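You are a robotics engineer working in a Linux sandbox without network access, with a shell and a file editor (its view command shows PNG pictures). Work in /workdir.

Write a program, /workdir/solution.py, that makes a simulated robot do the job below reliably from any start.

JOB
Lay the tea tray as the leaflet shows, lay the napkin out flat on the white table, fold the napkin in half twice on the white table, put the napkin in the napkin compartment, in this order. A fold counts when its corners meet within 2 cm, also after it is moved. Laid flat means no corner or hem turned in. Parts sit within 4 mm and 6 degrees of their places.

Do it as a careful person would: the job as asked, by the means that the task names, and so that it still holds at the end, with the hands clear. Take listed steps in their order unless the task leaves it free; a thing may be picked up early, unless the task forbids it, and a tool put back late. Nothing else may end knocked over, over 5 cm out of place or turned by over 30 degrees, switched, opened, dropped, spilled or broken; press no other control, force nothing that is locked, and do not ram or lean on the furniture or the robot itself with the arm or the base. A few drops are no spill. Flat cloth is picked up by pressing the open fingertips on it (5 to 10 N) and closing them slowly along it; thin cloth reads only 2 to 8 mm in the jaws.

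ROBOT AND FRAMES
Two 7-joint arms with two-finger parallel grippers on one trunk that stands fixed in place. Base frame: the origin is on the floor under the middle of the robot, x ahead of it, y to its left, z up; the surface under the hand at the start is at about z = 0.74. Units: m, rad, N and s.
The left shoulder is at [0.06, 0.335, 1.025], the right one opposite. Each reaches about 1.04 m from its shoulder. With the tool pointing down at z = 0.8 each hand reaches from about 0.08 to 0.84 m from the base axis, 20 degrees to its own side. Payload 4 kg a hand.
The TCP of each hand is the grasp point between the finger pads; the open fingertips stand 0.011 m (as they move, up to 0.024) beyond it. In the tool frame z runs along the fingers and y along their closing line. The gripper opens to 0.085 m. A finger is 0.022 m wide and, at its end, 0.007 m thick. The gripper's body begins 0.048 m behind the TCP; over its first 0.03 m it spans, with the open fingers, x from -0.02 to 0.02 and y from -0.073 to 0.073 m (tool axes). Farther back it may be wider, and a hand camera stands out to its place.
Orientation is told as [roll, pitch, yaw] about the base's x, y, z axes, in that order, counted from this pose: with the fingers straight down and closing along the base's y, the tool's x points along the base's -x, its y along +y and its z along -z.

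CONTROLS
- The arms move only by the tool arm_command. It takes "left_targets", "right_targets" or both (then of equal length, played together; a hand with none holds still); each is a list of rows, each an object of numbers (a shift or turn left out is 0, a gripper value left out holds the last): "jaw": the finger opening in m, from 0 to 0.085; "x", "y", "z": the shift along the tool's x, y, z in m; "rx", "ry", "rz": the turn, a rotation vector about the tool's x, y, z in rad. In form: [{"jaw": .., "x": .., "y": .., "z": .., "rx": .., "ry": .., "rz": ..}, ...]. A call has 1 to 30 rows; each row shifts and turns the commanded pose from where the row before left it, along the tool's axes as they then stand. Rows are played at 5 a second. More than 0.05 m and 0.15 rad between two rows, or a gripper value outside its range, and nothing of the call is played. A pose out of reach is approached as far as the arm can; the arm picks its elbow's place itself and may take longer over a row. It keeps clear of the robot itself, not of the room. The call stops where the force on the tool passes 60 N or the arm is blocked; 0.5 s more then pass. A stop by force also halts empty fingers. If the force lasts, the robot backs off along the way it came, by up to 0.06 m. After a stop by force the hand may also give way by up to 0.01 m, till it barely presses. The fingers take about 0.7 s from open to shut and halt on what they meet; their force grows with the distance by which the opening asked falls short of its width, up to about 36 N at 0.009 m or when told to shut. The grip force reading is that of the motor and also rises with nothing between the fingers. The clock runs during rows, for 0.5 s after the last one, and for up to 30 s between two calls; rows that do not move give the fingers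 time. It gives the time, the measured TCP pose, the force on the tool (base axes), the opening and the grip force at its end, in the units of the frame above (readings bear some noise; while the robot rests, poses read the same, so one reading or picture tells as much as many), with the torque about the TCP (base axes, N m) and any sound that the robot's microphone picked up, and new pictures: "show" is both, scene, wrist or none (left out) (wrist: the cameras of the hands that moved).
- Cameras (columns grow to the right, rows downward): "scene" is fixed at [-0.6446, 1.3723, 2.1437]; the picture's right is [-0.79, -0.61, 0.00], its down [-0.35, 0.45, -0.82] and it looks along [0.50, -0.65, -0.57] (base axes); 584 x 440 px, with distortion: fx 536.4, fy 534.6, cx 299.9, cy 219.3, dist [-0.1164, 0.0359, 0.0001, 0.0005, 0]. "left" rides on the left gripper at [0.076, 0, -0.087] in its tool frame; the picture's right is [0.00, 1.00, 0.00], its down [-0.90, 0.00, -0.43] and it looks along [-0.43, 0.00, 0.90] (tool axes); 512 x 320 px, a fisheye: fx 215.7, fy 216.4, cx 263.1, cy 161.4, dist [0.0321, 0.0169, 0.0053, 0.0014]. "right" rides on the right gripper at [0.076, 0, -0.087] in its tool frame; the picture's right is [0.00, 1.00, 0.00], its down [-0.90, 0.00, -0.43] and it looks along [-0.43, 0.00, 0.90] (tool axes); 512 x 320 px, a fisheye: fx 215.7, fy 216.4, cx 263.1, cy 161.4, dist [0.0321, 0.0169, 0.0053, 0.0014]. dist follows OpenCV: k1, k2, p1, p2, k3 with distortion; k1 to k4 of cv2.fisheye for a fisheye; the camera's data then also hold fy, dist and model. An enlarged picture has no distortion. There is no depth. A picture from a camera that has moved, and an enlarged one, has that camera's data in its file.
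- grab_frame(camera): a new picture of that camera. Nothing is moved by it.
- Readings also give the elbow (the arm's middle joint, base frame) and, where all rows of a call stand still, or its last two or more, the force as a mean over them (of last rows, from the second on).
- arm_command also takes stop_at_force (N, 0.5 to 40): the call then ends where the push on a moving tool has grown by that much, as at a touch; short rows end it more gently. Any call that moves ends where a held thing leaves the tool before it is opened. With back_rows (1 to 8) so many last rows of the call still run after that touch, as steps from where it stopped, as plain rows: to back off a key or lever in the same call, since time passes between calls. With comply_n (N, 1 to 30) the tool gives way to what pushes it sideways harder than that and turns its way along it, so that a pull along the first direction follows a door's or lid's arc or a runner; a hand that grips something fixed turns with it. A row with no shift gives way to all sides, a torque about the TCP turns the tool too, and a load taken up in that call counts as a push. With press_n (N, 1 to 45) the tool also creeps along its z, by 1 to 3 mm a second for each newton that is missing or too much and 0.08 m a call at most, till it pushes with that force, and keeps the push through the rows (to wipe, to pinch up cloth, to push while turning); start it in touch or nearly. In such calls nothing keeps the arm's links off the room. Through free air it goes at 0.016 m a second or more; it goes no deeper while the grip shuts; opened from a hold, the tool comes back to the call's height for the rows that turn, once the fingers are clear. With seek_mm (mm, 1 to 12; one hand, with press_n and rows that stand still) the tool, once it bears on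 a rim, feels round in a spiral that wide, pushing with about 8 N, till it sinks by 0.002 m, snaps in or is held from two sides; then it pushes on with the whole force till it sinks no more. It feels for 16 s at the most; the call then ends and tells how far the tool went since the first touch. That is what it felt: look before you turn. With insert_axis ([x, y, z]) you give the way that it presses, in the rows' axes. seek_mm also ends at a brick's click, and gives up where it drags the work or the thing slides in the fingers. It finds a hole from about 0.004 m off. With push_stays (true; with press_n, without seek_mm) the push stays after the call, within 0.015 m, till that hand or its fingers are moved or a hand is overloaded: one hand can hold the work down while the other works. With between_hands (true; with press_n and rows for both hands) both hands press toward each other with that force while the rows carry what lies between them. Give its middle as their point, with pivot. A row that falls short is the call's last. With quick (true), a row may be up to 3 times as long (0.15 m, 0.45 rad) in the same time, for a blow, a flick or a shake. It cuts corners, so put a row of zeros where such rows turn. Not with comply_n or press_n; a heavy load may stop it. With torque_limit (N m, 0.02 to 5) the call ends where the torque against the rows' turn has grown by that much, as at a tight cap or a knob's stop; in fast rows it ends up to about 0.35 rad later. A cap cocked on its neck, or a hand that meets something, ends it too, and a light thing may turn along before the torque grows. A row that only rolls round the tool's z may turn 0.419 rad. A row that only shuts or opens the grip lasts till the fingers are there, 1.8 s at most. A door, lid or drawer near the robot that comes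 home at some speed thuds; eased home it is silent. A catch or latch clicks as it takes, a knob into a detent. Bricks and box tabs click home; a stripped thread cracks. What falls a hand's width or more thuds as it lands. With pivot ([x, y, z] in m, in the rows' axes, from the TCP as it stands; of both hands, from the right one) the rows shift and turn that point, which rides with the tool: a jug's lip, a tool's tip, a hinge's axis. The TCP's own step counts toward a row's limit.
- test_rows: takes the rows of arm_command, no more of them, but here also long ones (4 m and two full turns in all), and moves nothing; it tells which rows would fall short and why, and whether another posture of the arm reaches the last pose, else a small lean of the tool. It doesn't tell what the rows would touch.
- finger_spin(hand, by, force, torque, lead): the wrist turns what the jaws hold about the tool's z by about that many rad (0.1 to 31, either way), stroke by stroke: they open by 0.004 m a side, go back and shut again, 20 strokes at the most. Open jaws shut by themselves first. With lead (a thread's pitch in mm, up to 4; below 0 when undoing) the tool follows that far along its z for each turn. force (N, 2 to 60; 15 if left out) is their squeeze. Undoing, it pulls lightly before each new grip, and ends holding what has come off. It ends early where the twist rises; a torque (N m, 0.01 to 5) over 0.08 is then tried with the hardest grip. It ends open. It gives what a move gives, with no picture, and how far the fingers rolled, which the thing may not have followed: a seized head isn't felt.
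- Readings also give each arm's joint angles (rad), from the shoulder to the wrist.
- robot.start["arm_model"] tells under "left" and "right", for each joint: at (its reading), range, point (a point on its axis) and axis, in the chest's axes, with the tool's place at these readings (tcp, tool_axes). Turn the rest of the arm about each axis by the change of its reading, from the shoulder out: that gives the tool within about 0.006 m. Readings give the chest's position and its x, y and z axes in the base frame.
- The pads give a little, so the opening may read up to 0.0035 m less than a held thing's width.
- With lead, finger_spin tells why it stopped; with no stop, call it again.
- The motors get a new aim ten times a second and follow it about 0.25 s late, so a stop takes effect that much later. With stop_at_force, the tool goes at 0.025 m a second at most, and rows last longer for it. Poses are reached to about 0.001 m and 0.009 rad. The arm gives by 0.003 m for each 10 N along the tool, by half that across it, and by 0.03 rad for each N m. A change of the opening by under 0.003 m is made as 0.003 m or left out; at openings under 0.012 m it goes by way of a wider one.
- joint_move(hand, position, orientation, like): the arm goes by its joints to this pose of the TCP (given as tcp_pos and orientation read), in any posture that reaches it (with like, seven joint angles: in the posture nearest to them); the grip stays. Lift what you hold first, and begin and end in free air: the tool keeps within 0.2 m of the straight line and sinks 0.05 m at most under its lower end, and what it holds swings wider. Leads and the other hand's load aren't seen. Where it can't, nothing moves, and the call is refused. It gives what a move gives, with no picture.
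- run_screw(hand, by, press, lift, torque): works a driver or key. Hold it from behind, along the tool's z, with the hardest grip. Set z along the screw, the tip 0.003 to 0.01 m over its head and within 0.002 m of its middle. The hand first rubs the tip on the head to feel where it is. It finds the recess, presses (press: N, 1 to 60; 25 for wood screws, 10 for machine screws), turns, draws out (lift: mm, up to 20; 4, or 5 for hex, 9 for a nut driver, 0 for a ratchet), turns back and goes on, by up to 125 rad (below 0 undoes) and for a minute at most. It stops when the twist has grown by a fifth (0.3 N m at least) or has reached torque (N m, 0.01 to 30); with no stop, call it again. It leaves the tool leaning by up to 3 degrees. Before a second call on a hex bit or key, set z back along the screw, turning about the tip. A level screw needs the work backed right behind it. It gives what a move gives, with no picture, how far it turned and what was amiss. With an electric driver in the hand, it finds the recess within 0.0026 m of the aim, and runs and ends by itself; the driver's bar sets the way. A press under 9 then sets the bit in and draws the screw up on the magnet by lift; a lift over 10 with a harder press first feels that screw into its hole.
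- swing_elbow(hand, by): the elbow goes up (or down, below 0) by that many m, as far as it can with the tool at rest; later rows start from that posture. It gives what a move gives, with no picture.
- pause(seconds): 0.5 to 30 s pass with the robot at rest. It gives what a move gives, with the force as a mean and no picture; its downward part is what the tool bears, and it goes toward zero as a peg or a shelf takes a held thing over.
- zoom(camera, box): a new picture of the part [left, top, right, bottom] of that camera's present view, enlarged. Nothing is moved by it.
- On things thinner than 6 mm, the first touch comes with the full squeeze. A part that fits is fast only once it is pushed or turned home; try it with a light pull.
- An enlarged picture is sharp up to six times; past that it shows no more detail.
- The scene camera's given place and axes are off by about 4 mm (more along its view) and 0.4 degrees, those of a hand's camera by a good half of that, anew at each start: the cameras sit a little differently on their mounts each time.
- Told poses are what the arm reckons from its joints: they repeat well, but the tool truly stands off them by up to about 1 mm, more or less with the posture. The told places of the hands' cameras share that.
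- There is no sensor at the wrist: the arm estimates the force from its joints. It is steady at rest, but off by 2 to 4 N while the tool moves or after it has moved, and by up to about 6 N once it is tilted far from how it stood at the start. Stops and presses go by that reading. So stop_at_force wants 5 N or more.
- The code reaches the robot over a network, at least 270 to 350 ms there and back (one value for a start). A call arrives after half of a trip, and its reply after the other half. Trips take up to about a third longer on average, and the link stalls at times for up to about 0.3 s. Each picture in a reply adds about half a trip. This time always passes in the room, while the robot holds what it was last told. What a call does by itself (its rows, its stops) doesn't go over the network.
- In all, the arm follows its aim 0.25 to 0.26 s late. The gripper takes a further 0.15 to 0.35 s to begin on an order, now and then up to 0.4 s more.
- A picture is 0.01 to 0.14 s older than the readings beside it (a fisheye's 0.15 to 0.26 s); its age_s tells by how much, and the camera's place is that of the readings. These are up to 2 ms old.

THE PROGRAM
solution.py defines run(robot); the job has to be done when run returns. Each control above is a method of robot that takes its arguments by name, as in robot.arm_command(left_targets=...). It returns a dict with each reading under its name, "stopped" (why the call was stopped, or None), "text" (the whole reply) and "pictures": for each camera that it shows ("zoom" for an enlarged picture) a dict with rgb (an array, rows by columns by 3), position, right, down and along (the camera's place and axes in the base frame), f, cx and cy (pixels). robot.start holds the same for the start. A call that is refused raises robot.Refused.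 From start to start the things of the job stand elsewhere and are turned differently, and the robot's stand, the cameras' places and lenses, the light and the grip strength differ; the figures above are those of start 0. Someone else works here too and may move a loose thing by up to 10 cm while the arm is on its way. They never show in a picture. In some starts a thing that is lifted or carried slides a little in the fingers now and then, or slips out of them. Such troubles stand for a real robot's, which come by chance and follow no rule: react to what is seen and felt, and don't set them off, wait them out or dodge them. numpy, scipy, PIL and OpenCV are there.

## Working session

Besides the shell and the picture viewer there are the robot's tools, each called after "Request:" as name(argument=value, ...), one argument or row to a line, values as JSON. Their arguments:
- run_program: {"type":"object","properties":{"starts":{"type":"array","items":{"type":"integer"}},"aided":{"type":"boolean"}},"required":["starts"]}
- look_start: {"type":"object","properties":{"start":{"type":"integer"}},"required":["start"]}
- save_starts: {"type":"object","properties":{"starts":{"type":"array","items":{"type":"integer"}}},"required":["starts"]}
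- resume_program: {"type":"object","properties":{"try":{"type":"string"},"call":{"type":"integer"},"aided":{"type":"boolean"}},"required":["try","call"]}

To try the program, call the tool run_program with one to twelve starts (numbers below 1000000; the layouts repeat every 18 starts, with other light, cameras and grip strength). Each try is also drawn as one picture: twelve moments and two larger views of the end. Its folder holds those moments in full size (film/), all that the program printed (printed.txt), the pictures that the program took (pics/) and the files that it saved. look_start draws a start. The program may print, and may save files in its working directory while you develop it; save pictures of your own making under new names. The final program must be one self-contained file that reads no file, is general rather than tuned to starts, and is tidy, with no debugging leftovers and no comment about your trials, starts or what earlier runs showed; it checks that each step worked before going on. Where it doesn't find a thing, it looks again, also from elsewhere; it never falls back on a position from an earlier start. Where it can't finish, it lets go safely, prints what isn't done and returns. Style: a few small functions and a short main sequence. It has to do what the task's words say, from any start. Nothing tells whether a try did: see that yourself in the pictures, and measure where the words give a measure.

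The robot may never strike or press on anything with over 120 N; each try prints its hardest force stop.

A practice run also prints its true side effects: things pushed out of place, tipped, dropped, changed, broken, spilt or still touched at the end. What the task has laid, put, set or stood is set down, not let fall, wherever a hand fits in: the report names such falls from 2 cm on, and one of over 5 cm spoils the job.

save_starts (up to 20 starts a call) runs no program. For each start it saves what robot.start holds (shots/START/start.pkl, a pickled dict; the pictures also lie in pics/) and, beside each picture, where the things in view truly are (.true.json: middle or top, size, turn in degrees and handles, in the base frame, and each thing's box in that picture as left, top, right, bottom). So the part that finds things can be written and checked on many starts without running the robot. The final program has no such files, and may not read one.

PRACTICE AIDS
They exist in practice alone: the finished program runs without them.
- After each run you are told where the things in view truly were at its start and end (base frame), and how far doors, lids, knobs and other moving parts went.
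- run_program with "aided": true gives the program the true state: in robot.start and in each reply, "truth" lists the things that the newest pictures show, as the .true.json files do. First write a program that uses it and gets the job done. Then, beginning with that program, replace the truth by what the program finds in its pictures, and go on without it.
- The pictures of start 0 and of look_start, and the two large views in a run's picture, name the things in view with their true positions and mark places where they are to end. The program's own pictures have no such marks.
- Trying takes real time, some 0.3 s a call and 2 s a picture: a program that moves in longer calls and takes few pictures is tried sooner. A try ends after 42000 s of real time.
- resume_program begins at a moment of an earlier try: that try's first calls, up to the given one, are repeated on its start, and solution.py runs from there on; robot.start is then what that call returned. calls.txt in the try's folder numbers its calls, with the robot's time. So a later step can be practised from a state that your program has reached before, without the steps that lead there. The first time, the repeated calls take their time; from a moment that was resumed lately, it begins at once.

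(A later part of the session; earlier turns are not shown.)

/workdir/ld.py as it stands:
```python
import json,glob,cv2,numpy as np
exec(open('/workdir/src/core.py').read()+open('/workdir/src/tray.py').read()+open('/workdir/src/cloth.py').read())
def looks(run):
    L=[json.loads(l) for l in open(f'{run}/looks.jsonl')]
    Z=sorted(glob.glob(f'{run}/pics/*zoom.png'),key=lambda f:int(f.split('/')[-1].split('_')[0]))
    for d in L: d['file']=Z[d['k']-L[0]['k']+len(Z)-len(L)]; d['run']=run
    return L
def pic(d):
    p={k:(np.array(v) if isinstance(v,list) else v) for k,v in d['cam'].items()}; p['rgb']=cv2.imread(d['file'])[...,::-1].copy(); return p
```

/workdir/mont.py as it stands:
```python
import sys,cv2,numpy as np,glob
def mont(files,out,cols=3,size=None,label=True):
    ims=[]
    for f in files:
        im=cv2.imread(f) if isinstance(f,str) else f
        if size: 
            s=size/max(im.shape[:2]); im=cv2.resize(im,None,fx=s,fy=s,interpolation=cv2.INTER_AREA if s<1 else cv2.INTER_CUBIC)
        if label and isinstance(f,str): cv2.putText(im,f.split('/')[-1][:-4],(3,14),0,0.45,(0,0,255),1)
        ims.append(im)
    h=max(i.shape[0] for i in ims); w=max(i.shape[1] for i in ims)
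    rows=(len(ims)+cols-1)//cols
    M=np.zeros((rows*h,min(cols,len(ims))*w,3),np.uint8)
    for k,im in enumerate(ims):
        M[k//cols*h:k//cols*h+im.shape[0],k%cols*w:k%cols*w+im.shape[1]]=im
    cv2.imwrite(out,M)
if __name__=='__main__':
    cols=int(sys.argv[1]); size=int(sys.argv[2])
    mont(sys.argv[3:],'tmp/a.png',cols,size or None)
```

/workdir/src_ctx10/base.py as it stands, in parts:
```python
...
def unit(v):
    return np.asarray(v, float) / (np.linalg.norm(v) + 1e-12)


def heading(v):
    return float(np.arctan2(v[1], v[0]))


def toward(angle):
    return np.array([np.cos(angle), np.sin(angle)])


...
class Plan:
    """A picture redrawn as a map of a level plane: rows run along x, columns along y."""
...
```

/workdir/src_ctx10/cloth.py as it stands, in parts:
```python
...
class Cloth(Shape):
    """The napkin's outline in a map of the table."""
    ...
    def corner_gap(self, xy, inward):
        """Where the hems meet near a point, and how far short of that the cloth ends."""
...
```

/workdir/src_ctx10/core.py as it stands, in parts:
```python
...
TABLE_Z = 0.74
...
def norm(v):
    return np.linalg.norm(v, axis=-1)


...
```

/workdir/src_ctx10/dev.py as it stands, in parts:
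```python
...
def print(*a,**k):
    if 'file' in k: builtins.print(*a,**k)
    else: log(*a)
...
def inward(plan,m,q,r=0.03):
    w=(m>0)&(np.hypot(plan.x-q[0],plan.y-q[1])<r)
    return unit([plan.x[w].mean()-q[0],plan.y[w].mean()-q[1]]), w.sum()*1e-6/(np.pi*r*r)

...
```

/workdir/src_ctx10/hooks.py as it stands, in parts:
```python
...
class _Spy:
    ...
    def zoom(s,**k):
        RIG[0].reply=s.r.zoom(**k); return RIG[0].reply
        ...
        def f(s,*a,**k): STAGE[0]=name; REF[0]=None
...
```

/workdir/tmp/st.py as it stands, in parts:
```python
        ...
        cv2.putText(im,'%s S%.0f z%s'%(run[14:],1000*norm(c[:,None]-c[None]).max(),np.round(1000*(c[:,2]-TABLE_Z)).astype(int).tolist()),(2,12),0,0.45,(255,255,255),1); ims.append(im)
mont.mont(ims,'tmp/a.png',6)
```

```bash
cd /workdir; cat tmp/tr.py; PYTHONPATH=.:$PYTHONPATH python3 tmp/tr.py 066 | cut -c1-170 | head -230
```

```text
from ld import *
import re,sys
for run in sorted(glob.glob('runs/%s_*'%sys.argv[1]),key=lambda r:int(r.split('start')[1])):
  V={d['view']:d for d in looks(run) if d['half']==0.3 and d['napkin']}
  out=[]; last=None; prev=None
  for l in open(run+'/log.txt'):
    m=re.match(r'VIEW (\d+) ',l)
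    if m and int(m.group(1)) in V: last=V[int(m.group(1))]
    if re.match('DO (un|lay)|FLAT|TIME',l) and last is not None:
        op=l.split()[1][:3] if l[0]=='D' else l[:4]
        if op=='unb' and last is prev: continue
        prev=last
        c=np.array(last['napkin']['own_corners'])
        if c[0,2]<0.5: break
        try: cl=Cloth(Plan(pic(last),last['centre'][:2],0.33,TABLE_Z+0.002))
        except Setback: continue
        s='(%.0f)'%(100*cl.share); held=''
        if cl.share>0.8:
            q=cl.corners(); st=[]
            for k in range(4):
                j=np.argmin(norm(q-c[k,:2])); inn=1000*(c[k,:2]-q[j])@unit(q.mean(0)-q[j]); z=1000*(c[k,2]-TABLE_Z)
                st.append('.' if inn<5.5 and z<9 else ('u' if z>3.5 else 'd')+'%.0f'%inn)
            s+=' '.join(st); mf=cl.misfit(NAPKIN,NAPKIN); s+=' m%.0f,%.0f'%(mf[1]*1000,mf[2]*1000)
        if op=='lay':
            inw=np.array(eval(l[l.index('['):])); held=''.join(map(str,sorted(np.argsort(c[:,:2]@inw)[:2]))); along=np.array([-inw[1],inw[0]])
            held+='N' if inw[0]>0.75 else 'F' if inw[0]<-0.75 else 'R' if inw[1]>0 else 'L'
        out.append(s+' >'+{'unt':'U','unb':'b','lay':'L'}.get(op,op)+held)
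  print(run[14:],'|'.join(out),'\n')
0 (22) >U|(63) >L01R|(85)u-12 . . . m19,46 >L12R|(98). . . . m9,13 >L23R|(97). . . d27 m8,20 >L12L|(98). . . d31 m10,10 >b|(99). . . d38 m13,6 >b|(99). . . d39 m13,9 >L01

2 (23) >U|(75) >L23L|(97)d7 u27 . u4 m12,10 >b|(98)d7 d7 . u5 m10,9 >b|(98)d7 d7 . u6 m9,9 >L01F|(101)d6 . . u7 m5,3 >b|(101)d6 . . u6 m4,3 >b|(101)d6 . . u7 m4,3 >FLAT|(

3 (22) >U|(87)u-1 . d7 . m17,39 >L03R|(95)u-1 . . . m9,17 >L23R|(99)u2 . . . m4,4 >FLAT|(26) >U|(43) >L23L|(42) >L13R|(51) >L23R|(79) >L01F|(92). u10 d8 d6 m11,27 >U|(67)

5 (21) >U|(19) >U|(55) >L01L|(96). u22 u7 u30 m12,18 >L23F|(97). u19 . u23 m9,8 >b|(99). d11 . . m8,5 >L03R|(94). . u8 d12 m15,16 >L01R|(96). d18 . u7 m10,12 >L23N|(100)d

7 (25) >U|(79) >L23N|(98)u10 d23 . u54 m16,6 >b|(99)u10 d23 . u29 m13,5 >b|(100)u9 d24 . . m9,6 >L03R|(101). . . . m3,2 >FLAT|(27) >U|(19) >U|(43) >L03L|(43) >L02F|(43) >

8 (19) >U|(74) >L12L|(80) >L01L|(92). . . u29 m13,33 >L12R|(92). . . u25 m11,29 >L01R|(92). . . u25 m12,18 >L01R|(90)d7 . . u20 m12,41 >L03R|(94)d17 . . u12 m7,28 >L23R|(

10 (21) >U|(42) >U|(27) >U|(60) >L01N|(89). . d6 u20 m9,31 >L12R|(94). . . u24 m10,22 >L01R|(95). . . u30 m11,26 >L01F|(97). . . u29 m11,20 >L01F|(95). . . u29 m10,33 >L1

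11 (24) >U|(42) >U|(74) >L01N|(90). d17 . u35 m10,37 >L12R|(97). d17 . u34 m12,5 >b|(97). d19 . u6 m7,7 >b|(97). d21 . . m10,6 >L23L|(92). d21 . . m16,29 >L23L|(88). d20 

13 (23) >U|(69) >L12R|(67) >L03N|(94). d6 . . m6,14 >L23R|(98). . . . m4,7 >b|(98). . . . m4,6 >L03R|(95)d11 . . . m9,18 >L23L|(99). . . . m5,10 >b|(99). d6 . . m4,6 >b|(

14 (21) >U|(67) >L12N|(96). . . . m5,11 >FLAT|(24) >U|(35) >U|(34) >U|(15) >U|(35) >TIME 

16 (26) >U|(63) >L12L|(83)u-1 d37 . d7 m8,71 >L03F|(100). u4 . . m4,4 >b|(100). . . . m4,4 >FLAT 

17 (22) >U|(75) >L03N|(85). . . d23 m9,56 >L12F|(96). . . u25 m13,8 >b|(97). . . . m5,6 >FLAT|(27) >U|(30) >U|(93)u-4 . . d16 m13,21 >L01R|(95). . . . m8,12 >L12R|(95). .
```

```bash
cd /workdir; PYTHONPATH=.:$PYTHONPATH python3 tmp/tr.py 066
```

```text
0 (22) >U|(63) >L01R|(85)u-12 . . . m19,46 >L12R|(98). . . . m9,13 >L23R|(97). . . d27 m8,20 >L12L|(98). . . d31 m10,10 >b|(99). . . d38 m13,6 >b|(99). . . d39 m13,9 >L01R|(92). . . d9 m10,47 >L12R|(99). . . . m6,4 >U|(39) >U|(37) >U|(82). . u8 d10 m26,54 >L12N|(97). . . d11 m6,12 >L01R|(99). . . d8 m4,4 >b|(99). . . d15 m7,6 >b|(99). . . d15 m8,5 >L12R|(100). . . . m5,3 >b|(100). . . . m5,3 >TIME 

2 (23) >U|(75) >L23L|(97)d7 u27 . u4 m12,10 >b|(98)d7 d7 . u5 m10,9 >b|(98)d7 d7 . u6 m9,9 >L01F|(101)d6 . . u7 m5,3 >b|(101)d6 . . u6 m4,3 >b|(101)d6 . . u7 m4,3 >FLAT|(26) >U|(86). . . . m31,39 >L03L|(99). . . . m4,6 >FLAT 

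3 (22) >U|(87)u-1 . d7 . m17,39 >L03R|(95)u-1 . . . m9,17 >L23R|(99)u2 . . . m4,4 >FLAT|(26) >U|(43) >L23L|(42) >L13R|(51) >L23R|(79) >L01F|(92). u10 d8 d6 m11,27 >U|(67) >L12L|(84)u6 u11 d17 . m11,49 >L03F|(97). u16 . . m6,7 >b|(98). u12 . . m8,4 >b|(98). u14 . . m8,6 >L23R|(99). u11 . . m8,6 >b|(99). d6 . . m6,6 >b|(99). . . . m6,5 >L12R|(98). . . . m6,4 >b|(98). . . . m6,4 >TIME 

5 (21) >U|(19) >U|(55) >L01L|(96). u22 u7 u30 m12,18 >L23F|(97). u19 . u23 m9,8 >b|(99). d11 . . m8,5 >L03R|(94). . u8 d12 m15,16 >L01R|(96). d18 . u7 m10,12 >L23N|(100)d8 . . . m4,4 >b|(99)d7 d18 . . m10,3 >b|(99)d7 d19 . . m11,4 >L12R|(88)d12 d25 . . m15,46 >U|(68) >L01R|(85). d15 . u31 m22,47 >L12R|(95)u8 d26 d8 . m8,30 >L03N|(99)d6 d21 . . m6,5 >b|(99)d6 d24 . . m7,7 >b|(99)d7 d25 . . m8,7 >L23R|(94). d9 d11 . m5,19 >L03R|(93)u2 . d12 d6 m9,22 >L01R|(92). d12 . d6 m8,35 >U|(50) >TIME 

7 (25) >U|(79) >L23N|(98)u10 d23 . u54 m16,6 >b|(99)u10 d23 . u29 m13,5 >b|(100)u9 d24 . . m9,6 >L03R|(101). . . . m3,2 >FLAT|(27) >U|(19) >U|(43) >L03L|(43) >L02F|(43) >U|(75) >L01R|(84)u-25 u22 . u19 m24,56 >L23N|(97). u14 . u10 m7,9 >b|(97). u14 . u10 m7,9 >TIME 

8 (19) >U|(74) >L12L|(80) >L01L|(92). . . u29 m13,33 >L12R|(92). . . u25 m11,29 >L01R|(92). . . u25 m12,18 >L01R|(90)d7 . . u20 m12,41 >L03R|(94)d17 . . u12 m7,28 >L23R|(94). . . u16 m5,23 >U|(44) >L12L|(40) >U|(52) >L12L|(79) >L23L|(95)u3 . . . m4,13 >L12R|(93)u6 . . . m8,13 >L23R|(96)u-0 . . . m9,12 >FLAT 

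10 (21) >U|(42) >U|(27) >U|(60) >L01N|(89). . d6 u20 m9,31 >L12R|(94). . . u24 m10,22 >L01R|(95). . . u30 m11,26 >L01F|(97). . . u29 m11,20 >L01F|(95). . . u29 m10,33 >L12L|(94). . . u33 m12,26 >U|(76) >L23N|(89). u11 . u17 m13,35 >L03R|(96). u8 . u15 m3,12 >L23R|(97). u9 . u15 m4,18 >L12R|(94). u9 . u25 m12,31 >L01R|(98). . . u28 m11,14 >L01F|(98). . . u28 m11,14 >TIME 

11 (24) >U|(42) >U|(74) >L01N|(90). d17 . u35 m10,37 >L12R|(97). d17 . u34 m12,5 >b|(97). d19 . u6 m7,7 >b|(97). d21 . . m10,6 >L23L|(92). d21 . . m16,29 >L23L|(88). d20 . . m14,32 >L01F|(97). d12 . . m4,19 >L03R|(99). . . . m4,4 >b|(100). d18 . . m8,4 >b|(99). d28 . . m12,2 >L23R|(97). d9 . . m7,15 >U|(81). d29 u-31 . m37,62 >L03L|(91)d6 d24 . d64 m13,46 >L12F|(94). d25 . . m12,20 >L23L|(97). d10 . . m6,8 >b|(98). d20 . . m9,9 >b|(97). d22 . . m10,9 >L03R|(98). . . . m4,9 >b|(99). d16 . . m9,4 >b|(98). d18 . . m8,6 >b|(99). d23 . . m12,5 >b|(99). d21 . . m11,5 >L23R|(99). d7 . . m6,3 >b|(98). d33 . . m17,6 >b|(97). d25 . . m15,12 >L03L|(96). d24 . . m11,10 >b|(96). d25 . . m13,11 >b|(96). d25 . . m13,11 >TIME 

13 (23) >U|(69) >L12R|(67) >L03N|(94). d6 . . m6,14 >L23R|(98). . . . m4,7 >b|(98). . . . m4,6 >L03R|(95)d11 . . . m9,18 >L23L|(99). . . . m5,10 >b|(99). d6 . . m4,6 >b|(99). d6 . . m5,7 >U|(80)u-23 d14 u7 . m31,66 >L23L|(92). d14 . . m11,23 >L03L|(87)d8 d37 . d14 m14,47 >L23R|(79) >L03R|(85)d6 d6 d6 u27 m12,52 >L01R|(95). . . u23 m11,21 >L12R|(98). . . u23 m12,8 >b|(98). . . . m6,8 >b|(98). . . u6 m6,9 >L23R|(95). . . u6 m9,23 >U|(83)u-16 . u6 u19 m24,54 >L12N|(96). . . u18 m5,10 >b|(96). . . u13 m5,10 >b|(96). . . u12 m6,11 >b|(96). . . u13 m6,11 >L01R|(95)d6 . . u10 m8,19 >L12R|(99). . . u11 m6,4 >b|(99). . . u12 m5,4 >b|(99). . . u12 m5,4 >TIME 

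14 (21) >U|(67) >L12N|(96). . . . m5,11 >FLAT|(24) >U|(35) >U|(34) >U|(15) >U|(35) >TIME 

16 (26) >U|(63) >L12L|(83)u-1 d37 . d7 m8,71 >L03F|(100). u4 . . m4,4 >b|(100). . . . m4,4 >FLAT 

17 (22) >U|(75) >L03N|(85). . . d23 m9,56 >L12F|(96). . . u25 m13,8 >b|(97). . . . m5,6 >FLAT|(27) >U|(30) >U|(93)u-4 . . d16 m13,21 >L01R|(95). . . . m8,12 >L12R|(95). . . . m11,12 >L23R|(98). . . . m3,6 >FLAT 
```

```bash
cd /workdir; cat runs/066_start*/log.txt | grep '  gaps' | tr '|' '\n' | sed 's/ *gaps//' | awk '$3>4.5{print $1,$3,$5,$7}' | sort -k2,2n | awk '{printf "%s g%s z%s in%s | ", $1,$2,$3,$4; if(NR%6==0) print ""}'; echo; cat tmp/te.py; cat ld.py
```

```text
c0 g4.6 z3 in3 | c0 g4.8 z1 in2 | c0 g4.9 z1 in1 | c0 g4.9 z1 in2 | c0 g4.9 z1 in4 | c0 g4.9 z1 in4 | 
c0 g4.9 z9 in2 | c2 g4.9 z1 in6 | c3 g4.9 z1 in1 | c3 g4.9 z1 in2 | c0 g5.0 z1 in3 | c1 g5.0 z1 in4 | 
c0 g5.3 z1 in2 | c0 g5.5 z7 in2 | c0 g5.6 z1 in2 | c3 g5.6 z6 in4 | c1 g5.7 z1 in3 | c1 g5.7 z1 in4 | 
c1 g5.7 z10 in4 | c0 g5.8 z1 in4 | c0 g5.9 z1 in5 | c0 g6.3 z1 in6 | c3 g6.3 z10 in5 | c1 g6.4 z3 in6 | 
c3 g6.4 z10 in5 | c3 g6.8 z1 in6 | c0 g7.0 z2 in5 | c3 g7.0 z9 in5 | c0 g7.2 z1 in5 | c1 g7.6 z1 in19 | 
c1 g7.7 z1 in5 | c3 g7.8 z10 in7 | c3 g7.8 z10 in7 | c3 g7.9 z1 in4 | c1 g8.2 z10 in16 | c1 g8.2 z11 in12 | 
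c1 g8.4 z1 in21 | c1 g8.5 z1 in9 | c1 g9.2 z1 in6 | c3 g9.2 z17 in10 | c3 g9.6 z9 in18 | c3 g9.7 z11 in11 | 
c1 g9.8 z0 in21 | c1 g9.8 z1 in9 | c1 g9.8 z8 in12 | c1 g9.9 z10 in14 | c3 g9.9 z11 in11 | c3 g10.1 z11 in14 | 
c3 g10.5 z11 in14 | c1 g10.7 z1 in22 | c1 g11.4 z0 in23 | c1 g12.1 z1 in24 | c1 g12.6 z8 in12 | c1 g12.7 z1 in18 | 
c1 g12.7 z1 in18 | c3 g12.7 z1 in13 | c1 g12.8 z1 in17 | c1 g13.2 z1 in22 | c1 g13.4 z1 in18 | c1 g13.4 z1 in20 | 
c1 g14.1 z1 in26 | c3 g14.1 z1 in30 | c1 g15.0 z0 in27 | c3 g15.3 z19 in21 | c3 g15.8 z13 in28 | c1 g16.9 z16 in24 | 
c3 g17.0 z19 in27 | c1 g19.9 z1 in33 | c3 g19.9 z14 in35 | c3 g20.6 z18 in26 | c3 g22.6 z1 in38 | c3 g26.7 z7 in52 | 

import sys,json,glob,re
sys.path.insert(0,'/workdir')
exec(open('/workdir/src/core.py').read()+open('/workdir/src/tray.py').read()+open('/workdir/src/cloth.py').read())
T={0:(.455,-.13),1:(.605,-.18),2:(.555,-.18),3:(.605,-.13),4:(.555,-.18),5:(.455,-.13),6:(.555,-.13),7:(.505,-.08),8:(.555,-.23),9:(.605,-.13),10:(.505,-.13),11:(.505,-.23),12:(.505,-.23),13:(.555,-.18),14:(.455,-.18),15:(.555,-.13),16:(.605,-.13),17:(.505,-.13)}
def load(f):
    p={k:(np.array(v) if isinstance(v,list) else v) for k,v in json.load(open(f[:-4]+'.json')).items()}; p['rgb']=cv2.imread(f)[...,::-1].copy(); return p
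if __name__=='__main__':
  for d in sorted(glob.glob('/workdir/runs/064_*')):
    s=int(d.split('start')[1]); tray=np.array(T[s]); p=load(sorted(glob.glob(d+'/pics/*zoom.png'))[0])
    print(s,'%.0f'%(1000*(table_edge(Plan(p,tray+[-.2,.5],.13,TABLE_Z))-tray[0]+.21)),end=' | ')
import json,glob,cv2,numpy as np
exec(open('/workdir/src/core.py').read()+open('/workdir/src/tray.py').read()+open('/workdir/src/cloth.py').read())
def looks(run):
    L=[json.loads(l) for l in open(f'{run}/looks.jsonl')]
    Z=sorted(glob.glob(f'{run}/pics/*zoom.png'),key=lambda f:int(f.split('/')[-1].split('_')[0]))
    for d in L: d['file']=Z[d['k']-L[0]['k']+len(Z)-len(L)]; d['run']=run
    return L
def pic(d):
    p={k:(np.array(v) if isinstance(v,list) else v) for k,v in d['cam'].items()}; p['rgb']=cv2.imread(d['file'])[...,::-1].copy(); return p
```

```bash
cd /workdir; cat > tmp/gp.py <<'E'
from ld import *
rows=[]
for run in sorted(glob.glob('runs/066_*')):
  for d in looks(run):
    if abs(d['half']-0.075)>1e-6 or not d['napkin']: continue
    c=np.array(d['napkin']['own_corners']); xy=np.array(d['centre'][:2]); k=np.argmin(norm(c[:,:2]-xy)); inward=unit(c[:,:2].mean(0)-xy)
    try:
        cl=Cloth(Plan(pic(d),xy,0.075*1.1,TABLE_Z+0.002)); m,g=cl.corner_gap(xy,inward)
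    except Setback as e: print(e); continue
    o=cl.outline[norm(cl.outline-m)<0.05]-m; a=o@inward; l=o@[-inward[1],inward[0]]
    gb=a[abs(l)<=0.003].min()
    # missing area of the corner
    sides=np.array([toward(heading(inward)+t) for t in (np.pi/4,-np.pi/4)]); q=(cl.inside-m)@sides.T
    n=((q.min(1)>0.001)&(q.sum(1)<0.036)).sum(); full=0.5*34**2
    rows.append((1000*(c[k,:2]-m)@inward,1000*(c[k,2]-TABLE_Z),1000*g,1000*gb,np.sqrt(max(full-n,0))))
R=np.array(rows); print(len(R))
R=R[np.argsort(R[:,0])]
for j,n in ((2,'gap'),(3,'bis'),(4,'area')):
    good=R[R[:,0]<7.5,j]; bad=R[R[:,0]>=10.5,j]
    print(n,'good top',np.round(np.sort(good)[-14:],1),'bad low',np.round(np.sort(bad)[:12],1))
E
PYTHONPATH=.:$PYTHONPATH python3 tmp/gp.py
```

```text
240
gap good top [6.  6.1 6.3 6.3 6.5 6.8 7.  7.1 7.2 7.6 7.6 7.7 7.8 9.2] bad low [ 7.7  8.2  8.5  8.5  9.6  9.7  9.8  9.9  9.9 10.  10.1 10.5]
bis good top [6.1 6.3 6.3 6.4 6.8 7.1 7.1 7.2 7.6 7.6 7.7 7.8 8.5 9.2] bad low [ 8.2  8.5  9.1  9.6  9.8  9.9  9.9 10.  10.2 10.5 10.6 10.7]
area good top [ 7.1  7.1  7.1  7.2  7.6  7.9  8.1  8.2  8.3  9.1  9.6 10.6 10.6 11.6] bad low [ 7.2  8.5  8.7  9.2  9.2  9.4 10.2 10.4 10.6 10.8 10.9 11.2]
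```

```bash
cd /workdir; cat > tmp/te2.py <<'E'
from ld import *
import pickle
T={0:(.455,-.13),1:(.605,-.18),2:(.555,-.18),3:(.605,-.13),4:(.555,-.18),5:(.455,-.13),6:(.555,-.13),7:(.505,-.08),8:(.555,-.23),9:(.605,-.13),10:(.505,-.13),11:(.505,-.23),12:(.505,-.23),13:(.555,-.18),14:(.455,-.18),15:(.555,-.13),16:(.605,-.13),17:(.505,-.13)}
def load(f):
    p={k:(np.array(v) if isinstance(v,list) else v) for k,v in json.load(open(f[:-4]+'.json')).items()}; p['rgb']=cv2.imread(f)[...,::-1].copy(); return p
P=[]
for run in sorted(glob.glob('runs/066_*')):
  s=int(run.split('start')[1])
  for d in looks(run):
    if abs(d['half']-0.1885)<1e-4 or abs(d['half']-0.0725)<1e-4:
        P.append((run[5:],s,Plan(pic(d),d['centre'][:2],d['half']/1.45,TABLE_Z),T[s][0]-.21))
for d in sorted(glob.glob('runs/064_*')+glob.glob('runs/065_*')):
    s=int(d.split('start')[1]); tray=np.array(T[s]); z=sorted(glob.glob(d+'/pics/*zoom.png'))
    if z: P.append((d[5:],s,Plan(load(z[0]),tray+[-.2,.5],.13,TABLE_Z),T[s][0]-.21))
pickle.dump([(a,b,p.rgb,p.xy,e) for a,b,p,e in P],open('tmp/edges.pkl','wb'))
ims=[]
for a,s,p,e in P:
    im=cv2.resize(p.rgb[::-1,::-1,::-1].astype(np.uint8),(160,160)); cv2.putText(im,a[2:].replace('_start',' '),(2,12),0,.45,(0,0,255)); ims.append(im)
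while len(ims)%8: ims.append(0*im)
cv2.imwrite('tmp/a.png',np.vstack([np.hstack(ims[i:i+8]) for i in range(0,len(ims),8)])); print(len(P))
E
PYTHONPATH=.:$PYTHONPATH python3 tmp/te2.py
```

```text
35
```

View /workdir/tmp/a.png

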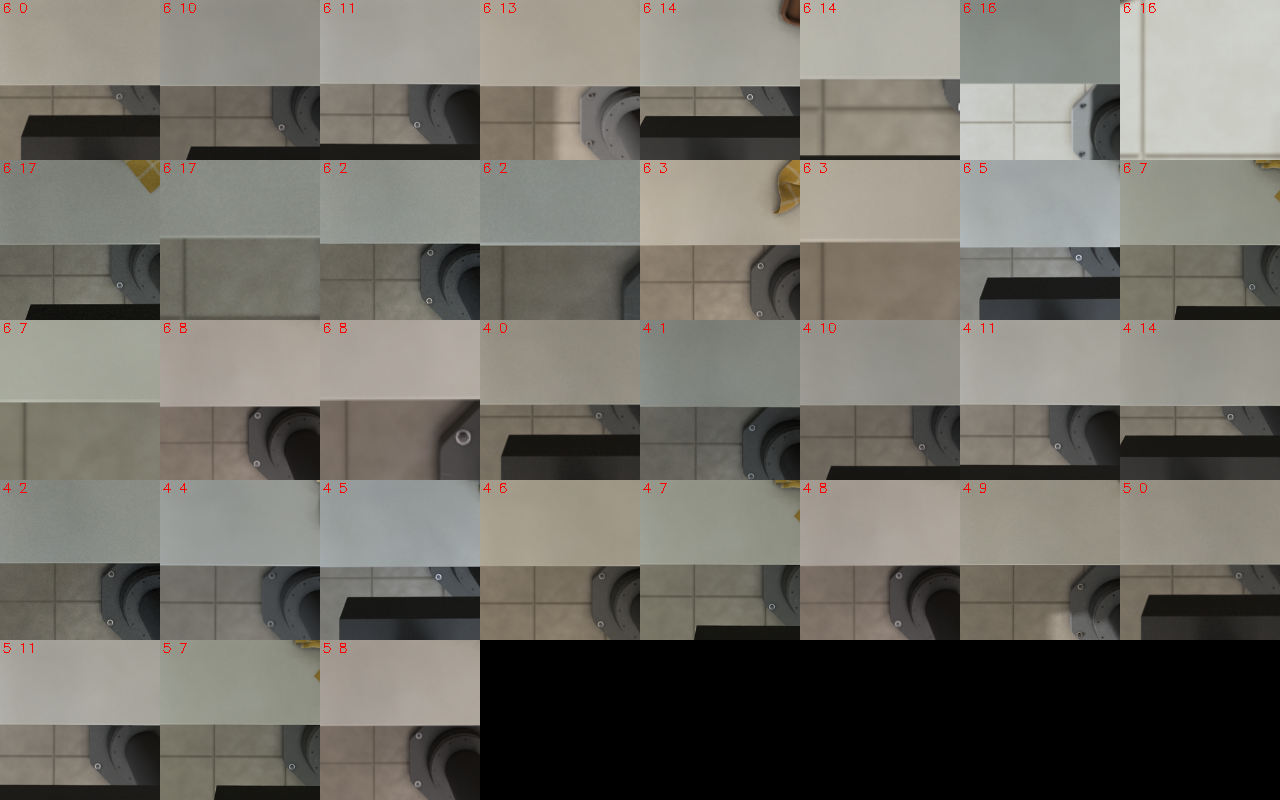

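```bash
cd /workdir; cat > tmp/te3.py <<'E'
import pickle,cv2,numpy as np
for a,s,rgb,xy,e in pickle.load(open('tmp/edges.pkl','rb')):
    g=np.gradient(cv2.GaussianBlur(rgb,(0,0),1.5),axis=0)
    step=np.linalg.norm(np.median(g,1),axis=1)
    x=xy[:,0,0]; on=x>e+0.012
    last=np.flatnonzero(step>=2)[-1] if (step>=2).any() else 0
    r=x[np.argmax(step*(abs(np.arange(len(step))-last)<8))]
    print(a[1:],'err %.0f'%(1000*(r-e)),'edge %.1f'%(step[abs(x-e)<0.012].max(initial=0)),'table %.2f'%(step[on].max(initial=0)),end=' | ')
E
python3 tmp/te3.py
```

```text
66_start0 err 2 edge 21.3 table 0.25 | 66_start10 err 1 edge 22.5 table 0.18 | 66_start11 err 2 edge 25.1 table 0.19 | 66_start13 err 1 edge 22.1 table 0.16 | 66_start14 err 1 edge 19.7 table 0.33 | 66_start14 err 2 edge 20.4 table 0.24 | 66_start16 err 2 edge 20.6 table 0.24 | 66_start16 err -105 edge 0.2 table 0.00 | 66_start17 err 1 edge 17.7 table 0.32 | 66_start17 err 2 edge 16.4 table 0.26 | 66_start2 err 5 edge 25.0 table 0.30 | 66_start2 err 1 edge 25.7 table 0.29 | 66_start3 err 2 edge 21.6 table 0.32 | 66_start3 err 1 edge 23.9 table 0.19 | 66_start5 err -2 edge 21.1 table 0.33 | 66_start7 err 3 edge 18.9 table 0.25 | 66_start7 err 1 edge 22.0 table 0.23 | 66_start8 err 1 edge 27.6 table 0.20 | 66_start8 err 1 edge 27.0 table 0.29 | 64_start0 err 2 edge 20.4 table 0.23 | 64_start1 err -1 edge 18.1 table 0.27 | 64_start10 err 1 edge 22.2 table 0.21 | 64_start11 err 2 edge 27.7 table 0.19 | 64_start14 err -0 edge 20.0 table 0.23 | 64_start2 err 5 edge 22.5 table 0.25 | 64_start4 err -0 edge 23.7 table 0.20 | 64_start5 err -2 edge 18.8 table 0.28 | 64_start6 err -0 edge 21.2 table 0.18 | 64_start7 err 2 edge 18.6 table 0.31 | 64_start8 err 1 edge 27.2 table 0.21 | 64_start9 err 1 edge 25.7 table 0.26 | 65_start0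 err 2 edge 20.4 table 0.23 | 65_start11 err 2 edge 27.7 table 0.19 | 65_start7 err 2 edge 18.6 table 0.31 | 65_start8 err 1 edge 27.6 table 0.23 | 
```

```bash
cd /workdir; tail -1 runs/066_start14/looks.jsonl | python3 -c "import json,sys; print(json.load(sys.stdin)['napkin'])"; for s in 17 2 8 3; do echo == $s; grep -E "corner seen|PAIRS|DO fold" runs/066_start$s/log.txt | sed -E 's/ t [0-9.]+//; s/, /,/g' | cut -c1-170; done; grep -n "push_stays" -r src src_ctx9 | head
```

```text
{'name': 'napkin', 'centre': [0.467, 0.23, 0.757], 'corners': [[0.46, 0.426, 0.749], [0.526, 0.076, 0.758], [0.535, 0.083, 0.754], [0.46, 0.426, 0.749]], 'top_z': 0.8, 'own_corners': [[0.526, 0.076, 0.758], [0.488, 0.183, 0.782], [0.46, 0.426, 0.749], [0.412, 0.226, 0.741]], 'lies_open': 0.29}
== 17
DO fold_once real 1991
VIEW 18 area 0.50 sides [278,132,272,138] misfit [7,14] over 1 141 PAIRS [[-3,0,14],[0,-6,5]] top 20
DO fold_twice real 2130
   corner seen; true at [[2,-4],[-1,-4]]
   corner seen; true at [[-2,-8],[0,1]]
   corner seen; true at [[-2,-8],[0,1]]
   corner seen; true at [[1,0],[13,5],[-4,-13],[-3,-5]]
   corner seen; true at [[1,-1],[13,7],[-2,-13],[1,-5]]
DO fold_once real 3926
VIEW 35 area 0.50 sides [277,133,268,138] misfit [7,14] over 2 141 PAIRS [[-3,-4,10],[0,-6,2]] top 18
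DO fold_twice real 4052
   corner seen; true at [[-2,4],[-5,0]]
   corner seen; true at [[0,-7],[-1,1]]
   corner seen; true at [[0,-6],[-1,1]]
   corner seen; true at [[-3,-7],[3,-2],[3,-4],[3,2]]
   corner seen; true at [[-5,-9],[2,-3],[2,-5],[2,0]]
== 2
DO fold_once real 2043
VIEW 20 area 0.50 sides [277,137,272,137] misfit [10,14] over 2 142 PAIRS [[4,5,14],[2,4,3]] top 18
DO fold_twice real 2170
   corner seen; true at [[-2,1],[2,6]]
   corner seen; true at [[1,-2],[2,-3]]
   corner seen; true at [[1,0],[2,-2]]
   corner seen; true at [[-3,-6],[2,0],[4,1],[4,-2]]
   corner seen; true at [[-7,-8],[-2,-2],[-1,-1],[2,-3]]
DO fold_once real 3730
VIEW 36 area 0.50 sides [275,135,273,138] misfit [6,15] over 2 140 PAIRS [[1,-3,4],[2,-6,11]] top 18
DO fold_twice real 3858
   corner seen; true at [[-3,0],[-2,-3]]
   corner seen; true at [[3,-7],[1,0]]
   corner seen; true at [[3,-6],[0,0]]
   corner seen; true at [[-1,-4],[12,3],[6,-3],[6,0]]
   corner seen; true at [[0,-3],[12,6],[7,0],[8,1]]
== 8
DO fold_once real 4813
VIEW 38 area 0.49 sides [277,134,266,139] misfit [9,13] over 2 139 PAIRS [[0,-1,12],[0,-5,4]] top 18
DO fold_twice real 4942
   corner seen; true at [[-4,2],[-4,1]]
   corner seen; true at [[-1,-6],[-1,0]]
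   corner seen; true at [[-2,-6],[-2,-1]]
   corner seen; true at [[-1,-5],[7,2],[8,0],[8,3]]
   corner seen; true at [[-1,-5],[7,3],[8,0],[8,4]]
== 3
DO fold_once real 1474
VIEW 14 area 0.50 sides [279,134,276,138] misfit [7,16] over 1 144 PAIRS [[-2,8,6],[5,1,11]] top 18
DO fold_twice real 1617
   corner seen; true at [[1,0],[-1,8]]
   corner seen; true at [[4,-3],[-1,-6]]
   corner seen; true at [[4,-2],[-2,-4]]
   corner seen; true at [[1,-8],[-2,-9],[3,1],[-1,-2]]
   corner seen; true at [[-1,-11],[-3,-12],[0,-1],[2,-5]]
src/f5.py:12:        nap.touch({'left':Spot(crease+0.08*inward,0.0,leeway=0)},TABLE_Z+0.006,0.04); rig.play({'left':[STILL]*4},press_n=5,push_stays=True)
src/e17.py:8:        rig.play({other:[STILL]*5},press_n=8,push_stays=True)
src_ctx9/f5.py:12:        nap.touch({'left':Spot(crease+0.08*inward,0.0,leeway=0)},TABLE_Z+0.006,0.04); rig.play({'left':[STILL]*4},press_n=5,push_stays=True)
src_ctx9/fold.py:115:            rig.play({"left": [STILL] * 5}, press_n=8, push_stays=True)
src_ctx9/e17.py:8:        rig.play({other:[STILL]*5},press_n=8,push_stays=True)
```

```bash
cd /workdir; cat tmp/st.py; grep -h SPREAD runs/066_start*/log.txt runs/064_start*/log.txt | sed -E 's/ t [0-9.]+//; s/, /,/g; s/VIEW //; s/ top.*//' | awk '$3<0.32' | cut -c1-140 | uniq -f1 | head -70
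```

```text
from ld import *
import mont,sys
ims=[]
for run in sorted(glob.glob('runs/%s_*'%sys.argv[1]),key=lambda r:int(r.split('start')[1])):
  L=looks(run)
  for i,d in enumerate(L):
    if d['stage']=='close' and L[i-1]['stage']!='close' and d['napkin']:
        c=np.array(d['napkin']['own_corners'])[d['order']]
        pl=Plan(pic(L[i-1]),c.mean(0)[:2]+[0.06,-0.06],0.1,c[:,2].min()+0.002,0.0007); im=np.ascontiguousarray(pl.rgb.astype(np.uint8)[::-1,::-1,::-1])
        for k,q in enumerate(c):
            u=((pl.xy[-1,-1]-q[:2])/pl.res)[::-1].astype(int); cv2.circle(im,tuple(u.tolist()),2,[(0,0,255),(0,160,0),(255,0,0),(255,0,255)][k],-1)
        cv2.putText(im,'%s S%.0f z%s'%(run[14:],1000*norm(c[:,None]-c[None]).max(),np.round(1000*(c[:,2]-TABLE_Z)).astype(int).tolist()),(2,12),0,0.45,(255,255,255),1); ims.append(im)
mont.mont(ims,'tmp/a.png',6)
16 area 0.24 sides [137,138,127,137] misfit [7,5] over 3 2 SPREAD 9 x [-3,4,0,0] y [-2,3,-1,0] z [3,4,2,1]
17 area 0.24 sides [137,132,129,136] misfit [7,6] over 0 1 SPREAD 9 x [-4,2,0,1] y [-3,3,-1,0] z [-3,-1,-4,-7]
18 area 0.23 sides [134,128,128,133] misfit [7,5] over -4 -4 SPREAD 10 x [-1,1,1,-1] y [-3,1,0,4] z [8,8,6,1]
19 area 0.06 sides [60,142,23,152] misfit [20,13] over 3 -91 SPREAD 10 x [-1,1,1,-1] y [-3,1,0,4] z [8,8,6,1]
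20 area 0.24 sides [138,131,132,136] misfit [8,5] over -1 0 SPREAD 10 x [-1,1,1,-1] y [-3,1,0,4] z [8,8,6,1]
21 area 0.06 sides [62,143,22,153] misfit [21,13] over 4 -90 SPREAD 10 x [-1,1,1,-1] y [-3,1,0,4] z [8,8,6,1]
22 area 0.24 sides [138,131,132,136] misfit [8,5] over -1 0 SPREAD 10 x [-1,1,1,-1] y [-3,1,0,4] z [8,8,6,1]
19 area 0.25 sides [139,138,132,140] misfit [6,3] over 4 4 SPREAD 25 x [-1,11,-6,-5] y [3,8,-10,-2] z [6,1,7,1]
20 area 0.25 sides [141,139,131,138] misfit [7,6] over 6 4 SPREAD 25 x [-2,10,-5,-2] y [2,10,-10,-2] z [2,-2,2,-8]
21 area 0.26 sides [144,136,136,140] misfit [13,8] over 2 7 SPREAD 25 x [-1,10,-6,-5] y [1,11,-8,-5] z [14,11,9,7]
22 area 0.06 sides [40,139,31,139] misfit [12,7] over 2 -96 SPREAD 25 x [-1,10,-6,-5] y [1,11,-8,-5] z [14,11,9,7]
23 area 0.27 sides [148,138,138,143] misfit [15,9] over 5 10 SPREAD 25 x [-1,10,-6,-5] y [1,11,-8,-5] z [14,11,9,7]
24 area 0.06 sides [41,138,30,138] misfit [13,7] over 1 -97 SPREAD 25 x [-1,10,-6,-5] y [1,11,-8,-5] z [14,11,9,7]
25 area 0.27 sides [147,139,138,142] misfit [14,8] over 5 10 SPREAD 25 x [-1,10,-6,-5] y [1,11,-8,-5] z [14,11,9,7]
36 area 0.26 sides [136,136,135,143] misfit [9,4] over 6 -1 SPREAD 13 x [-5,2,2,2] y [-4,1,-1,5] z [9,3,2,1]
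37 area 0.25 sides [135,137,135,143] misfit [9,5] over 6 -1 SPREAD 14 x [-5,2,2,2] y [-5,1,-1,4] z [3,0,-1,-5]
38 area 0.25 sides [130,131,153,136] misfit [7,7] over -2 14 SPREAD 18 x [-4,3,1,1] y [-9,-2,2,8] z [32,29,30,28]
21 area 0.26 sides [136,139,138,143] misfit [6,5] over 6 3 SPREAD 10 x [-5,0,2,2] y [-4,2,3,0] z [5,3,3,1]
22 area 0.26 sides [136,136,138,140] misfit [5,3] over 4 3 SPREAD 12 x [-5,0,1,4] y [-4,2,3,1] z [-3,-4,-4,-9]
23 area 0.25 sides [135,137,137,136] misfit [5,3] over 0 1 SPREAD 9 x [-3,1,2,1] y [-4,0,2,2] z [12,11,11,7]
24 area 0.07 sides [62,148,14,151] misfit [16,16] over 8 -88 SPREAD 9 x [-3,2,1,1] y [-4,2,0,2] z [12,11,11,7]
25 area 0.26 sides [137,138,141,138] misfit [5,3] over 3 5 SPREAD 9 x [-3,2,1,1] y [-4,2,0,2] z [12,11,11,7]
26 area 0.07 sides [63,146,14,150] misfit [17,17] over 6 -88 SPREAD 9 x [-3,2,1,1] y [-4,2,0,2] z [12,11,11,7]
27 area 0.26 sides [136,138,141,138] misfit [4,2] over 3 5 SPREAD 9 x [-3,2,1,1] y [-4,2,0,2] z [12,11,11,7]
37 area 0.27 sides [141,141,137,143] misfit [8,5] over 7 4 SPREAD 15 x [-7,6,0,0] y [-3,4,-2,1] z [7,6,6,1]
38 area 0.27 sides [139,141,138,143] misfit [7,6] over 7 4 SPREAD 15 x [-7,5,0,1] y [-4,5,-1,0] z [0,1,-1,-6]
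39 area 0.25 sides [129,140,138,140] misfit [9,7] over 4 3 SPREAD 13 x [-5,5,1,0] y [1,7,-2,-5] z [12,9,11,7]
15 area 0.26 sides [138,138,138,137] misfit [4,3] over 3 3 SPREAD 11 x [1,-2,3,-1] y [-4,-5,6,3] z [8,6,8,1]
16 area 0.25 sides [136,138,137,137] misfit [4,3] over 2 2 SPREAD 14 x [0,-2,1,3] y [-4,-5,6,2] z [2,-1,2,-10]
17 area 0.25 sides [128,135,156,132] misfit [6,4] over -0 14 SPREAD 20 x [-4,-3,7,-1] y [-9,-7,6,9] z [30,28,36,23]
18 area 0.08 sides [42,137,50,137] misfit [10,7] over -0 -89 SPREAD 20 x [7,-4,-3,-1] y [6,-9,-7,9] z [36,30,28,23]
19 area 0.26 sides [128,138,161,134] misfit [7,4] over 1 18 SPREAD 20 x [7,-4,-3,-1] y [6,-9,-7,9] z [36,30,28,23]
20 area 0.08 sides [42,137,50,137] misfit [11,8] over 0 -89 SPREAD 20 x [7,-4,-3,-1] y [6,-9,-7,9] z [36,30,28,23]
21 area 0.26 sides [128,138,161,134] misfit [7,4] over 1 18 SPREAD 20 x [7,-4,-3,-1] y [6,-9,-7,9] z [36,30,28,23]
16 area 0.25 sides [135,139,138,136] misfit [2,3] over 2 1 SPREAD 11 x [0,3,-1,-1] y [-4,0,0,3] z [9,9,2,1]
17 area 0.25 sides [130,135,137,137] misfit [2,3] over 3 0 SPREAD 17 x [-4,-2,2,3] y [-3,2,-2,4] z [-3,-2,-14,-17]
18 area 0.25 sides [130,135,153,136] misfit [9,7] over 1 13 SPREAD 23 x [2,5,-5,-3] y [-5,1,-3,6] z [27,27,17,8]
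19 area 0.09 sides [48,143,45,143] misfit [12,8] over 6 -87 SPREAD 23 x [2,5,-5,-3] y [-5,1,-3,6] z [27,27,17,8]
20 area 0.27 sides [133,137,157,139] misfit [9,7] over 3 17 SPREAD 23 x [2,5,-5,-3] y [-5,1,-3,6] z [27,27,17,8]
21 area 0.08 sides [48,143,45,143] misfit [12,7] over 6 -88 SPREAD 23 x [2,5,-5,-3] y [-5,1,-3,6] z [27,27,17,8]
22 area 0.27 sides [133,138,158,139] misfit [9,7] over 3 17 SPREAD 23 x [2,5,-5,-3] y [-5,1,-3,6] z [27,27,17,8]
23 area 0.16 sides [122,53,112,177] misfit [14,13] over 1 -33 SPREAD 37 x [9,8,-17,-1] y [10,-2,-16,9] z [2,2,1,0]
24 area 0.24 sides [117,148,144,137] misfit [15,11] over 9 9 SPREAD 38 x [10,9,-17,-1] y [10,-3,-17,8] z [2,1,1,0]
25 area 0.14 sides [139,123,141,37] misfit [11,8] over -1 -24 SPREAD 56 x [16,17,3,-36] y [-12,3,-2,11] z [2,1,1,1]
26 area 0.23 sides [118,134,145,130] misfit [19,14] over 5 -1 SPREAD 60 x [17,18,4,-37] y [-13,2,-3,14] z [3,1,1,1]
27 area 0.13 sides [95,62,99,142] misfit [15,13] over -26 -44 SPREAD 39 x [9,13,-2,-21] y [-13,1,-1,11] z [11,3,1,0]
28 area 0.14 sides [72,102,115,140] misfit [13,14] over 0 0 SPREAD 36 x [0,19,-3,-15] y [16,-11,-4,0] z [3,1,0,0]
39 area 0.26 sides [133,137,136,146] misfit [7,5] over 7 2 SPREAD 14 x [-6,2,3,3] y [-5,2,0,3] z [9,1,2,1]
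40 area 0.25 sides [143,133,138,136] misfit [9,5] over 5 1 SPREAD 13 x [-7,2,3,3] y [-5,3,0,4] z [-3,-6,-5,-7]
41 area 0.25 sides [134,134,137,143] misfit [11,6] over 4 2 SPREAD 15 x [-3,1,0,1] y [-6,4,1,2] z [31,24,24,18]
30 area 0.27 sides [141,141,139,141] misfit [6,4] over 7 4 SPREAD 15 x [-3,-3,4,2] y [-3,-5,4,5] z [13,10,4,1]
31 area 0.28 sides [151,138,147,144] misfit [8,8] over 7 14 SPREAD 27 x [-5,-3,4,2] y [-12,-13,11,13] z [16,14,10,7]
32 area 0.27 sides [146,137,145,143] misfit [8,7] over 5 9 SPREAD 25 x [-2,-5,4,3] y [-7,-13,8,10] z [15,12,10,7]
21 area 0.26 sides [137,140,135,137] misfit [3,3] over 6 3 SPREAD 16 x [-5,6,-3,0] y [-7,5,-3,5] z [6,4,4,4]
22 area 0.27 sides [139,151,136,140] misfit [6,5] over 3 14 SPREAD 26 x [-5,5,-1,1] y [-14,3,1,11] z [11,11,10,11]
23 area 0.27 sides [140,151,136,139] misfit [6,6] over 3 13 SPREAD 23 x [-4,4,-1,0] y [-12,2,0,11] z [12,11,10,11]
16 area 0.26 sides [133,138,140,143] misfit [6,5] over 6 4 SPREAD 9 x [-5,-1,1,3] y [-1,1,-1,0] z [4,2,1,1]
17 area 0.26 sides [138,133,135,144] misfit [9,8] over 5 1 SPREAD 19 x [-7,1,3,4] y [-11,5,4,4] z [10,9,8,7]
18 area 0.25 sides [138,134,135,142] misfit [8,5] over 5 1 SPREAD 14 x [-6,2,2,3] y [-6,5,2,1] z [11,9,8,7]
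16 area 0.25 sides [138,144,141,123] misfit [11,7] over 6 7 SPREAD 28 x [1,10,-6,-7] y [4,13,-11,-6] z [1,1,2,1]
17 area 0.26 sides [146,148,136,133] misfit [13,11] over 9 12 SPREAD 25 x [1,12,-6,-8] y [-3,12,-5,-3] z [10,10,12,7]
18 area 0.27 sides [148,150,135,132] misfit [16,10] over 11 13 SPREAD 28 x [4,13,-7,-9] y [0,12,-7,-6] z [9,9,13,7]
21 area 0.26 sides [141,141,133,135] misfit [8,4] over 6 5 SPREAD 13 x [-2,4,1,-2] y [-1,7,-4,-1] z [6,8,2,1]
22 area 0.26 sides [141,137,136,140] misfit [8,8] over 4 6 SPREAD 21 x [-5,5,0,0] y [-11,7,1,4] z [9,11,8,7]
23 area 0.26 sides [140,137,136,139] misfit [7,6] over 3 5 SPREAD 17 x [-4,5,-1,-1] y [-8,7,0,3] z [9,11,8,7]
```

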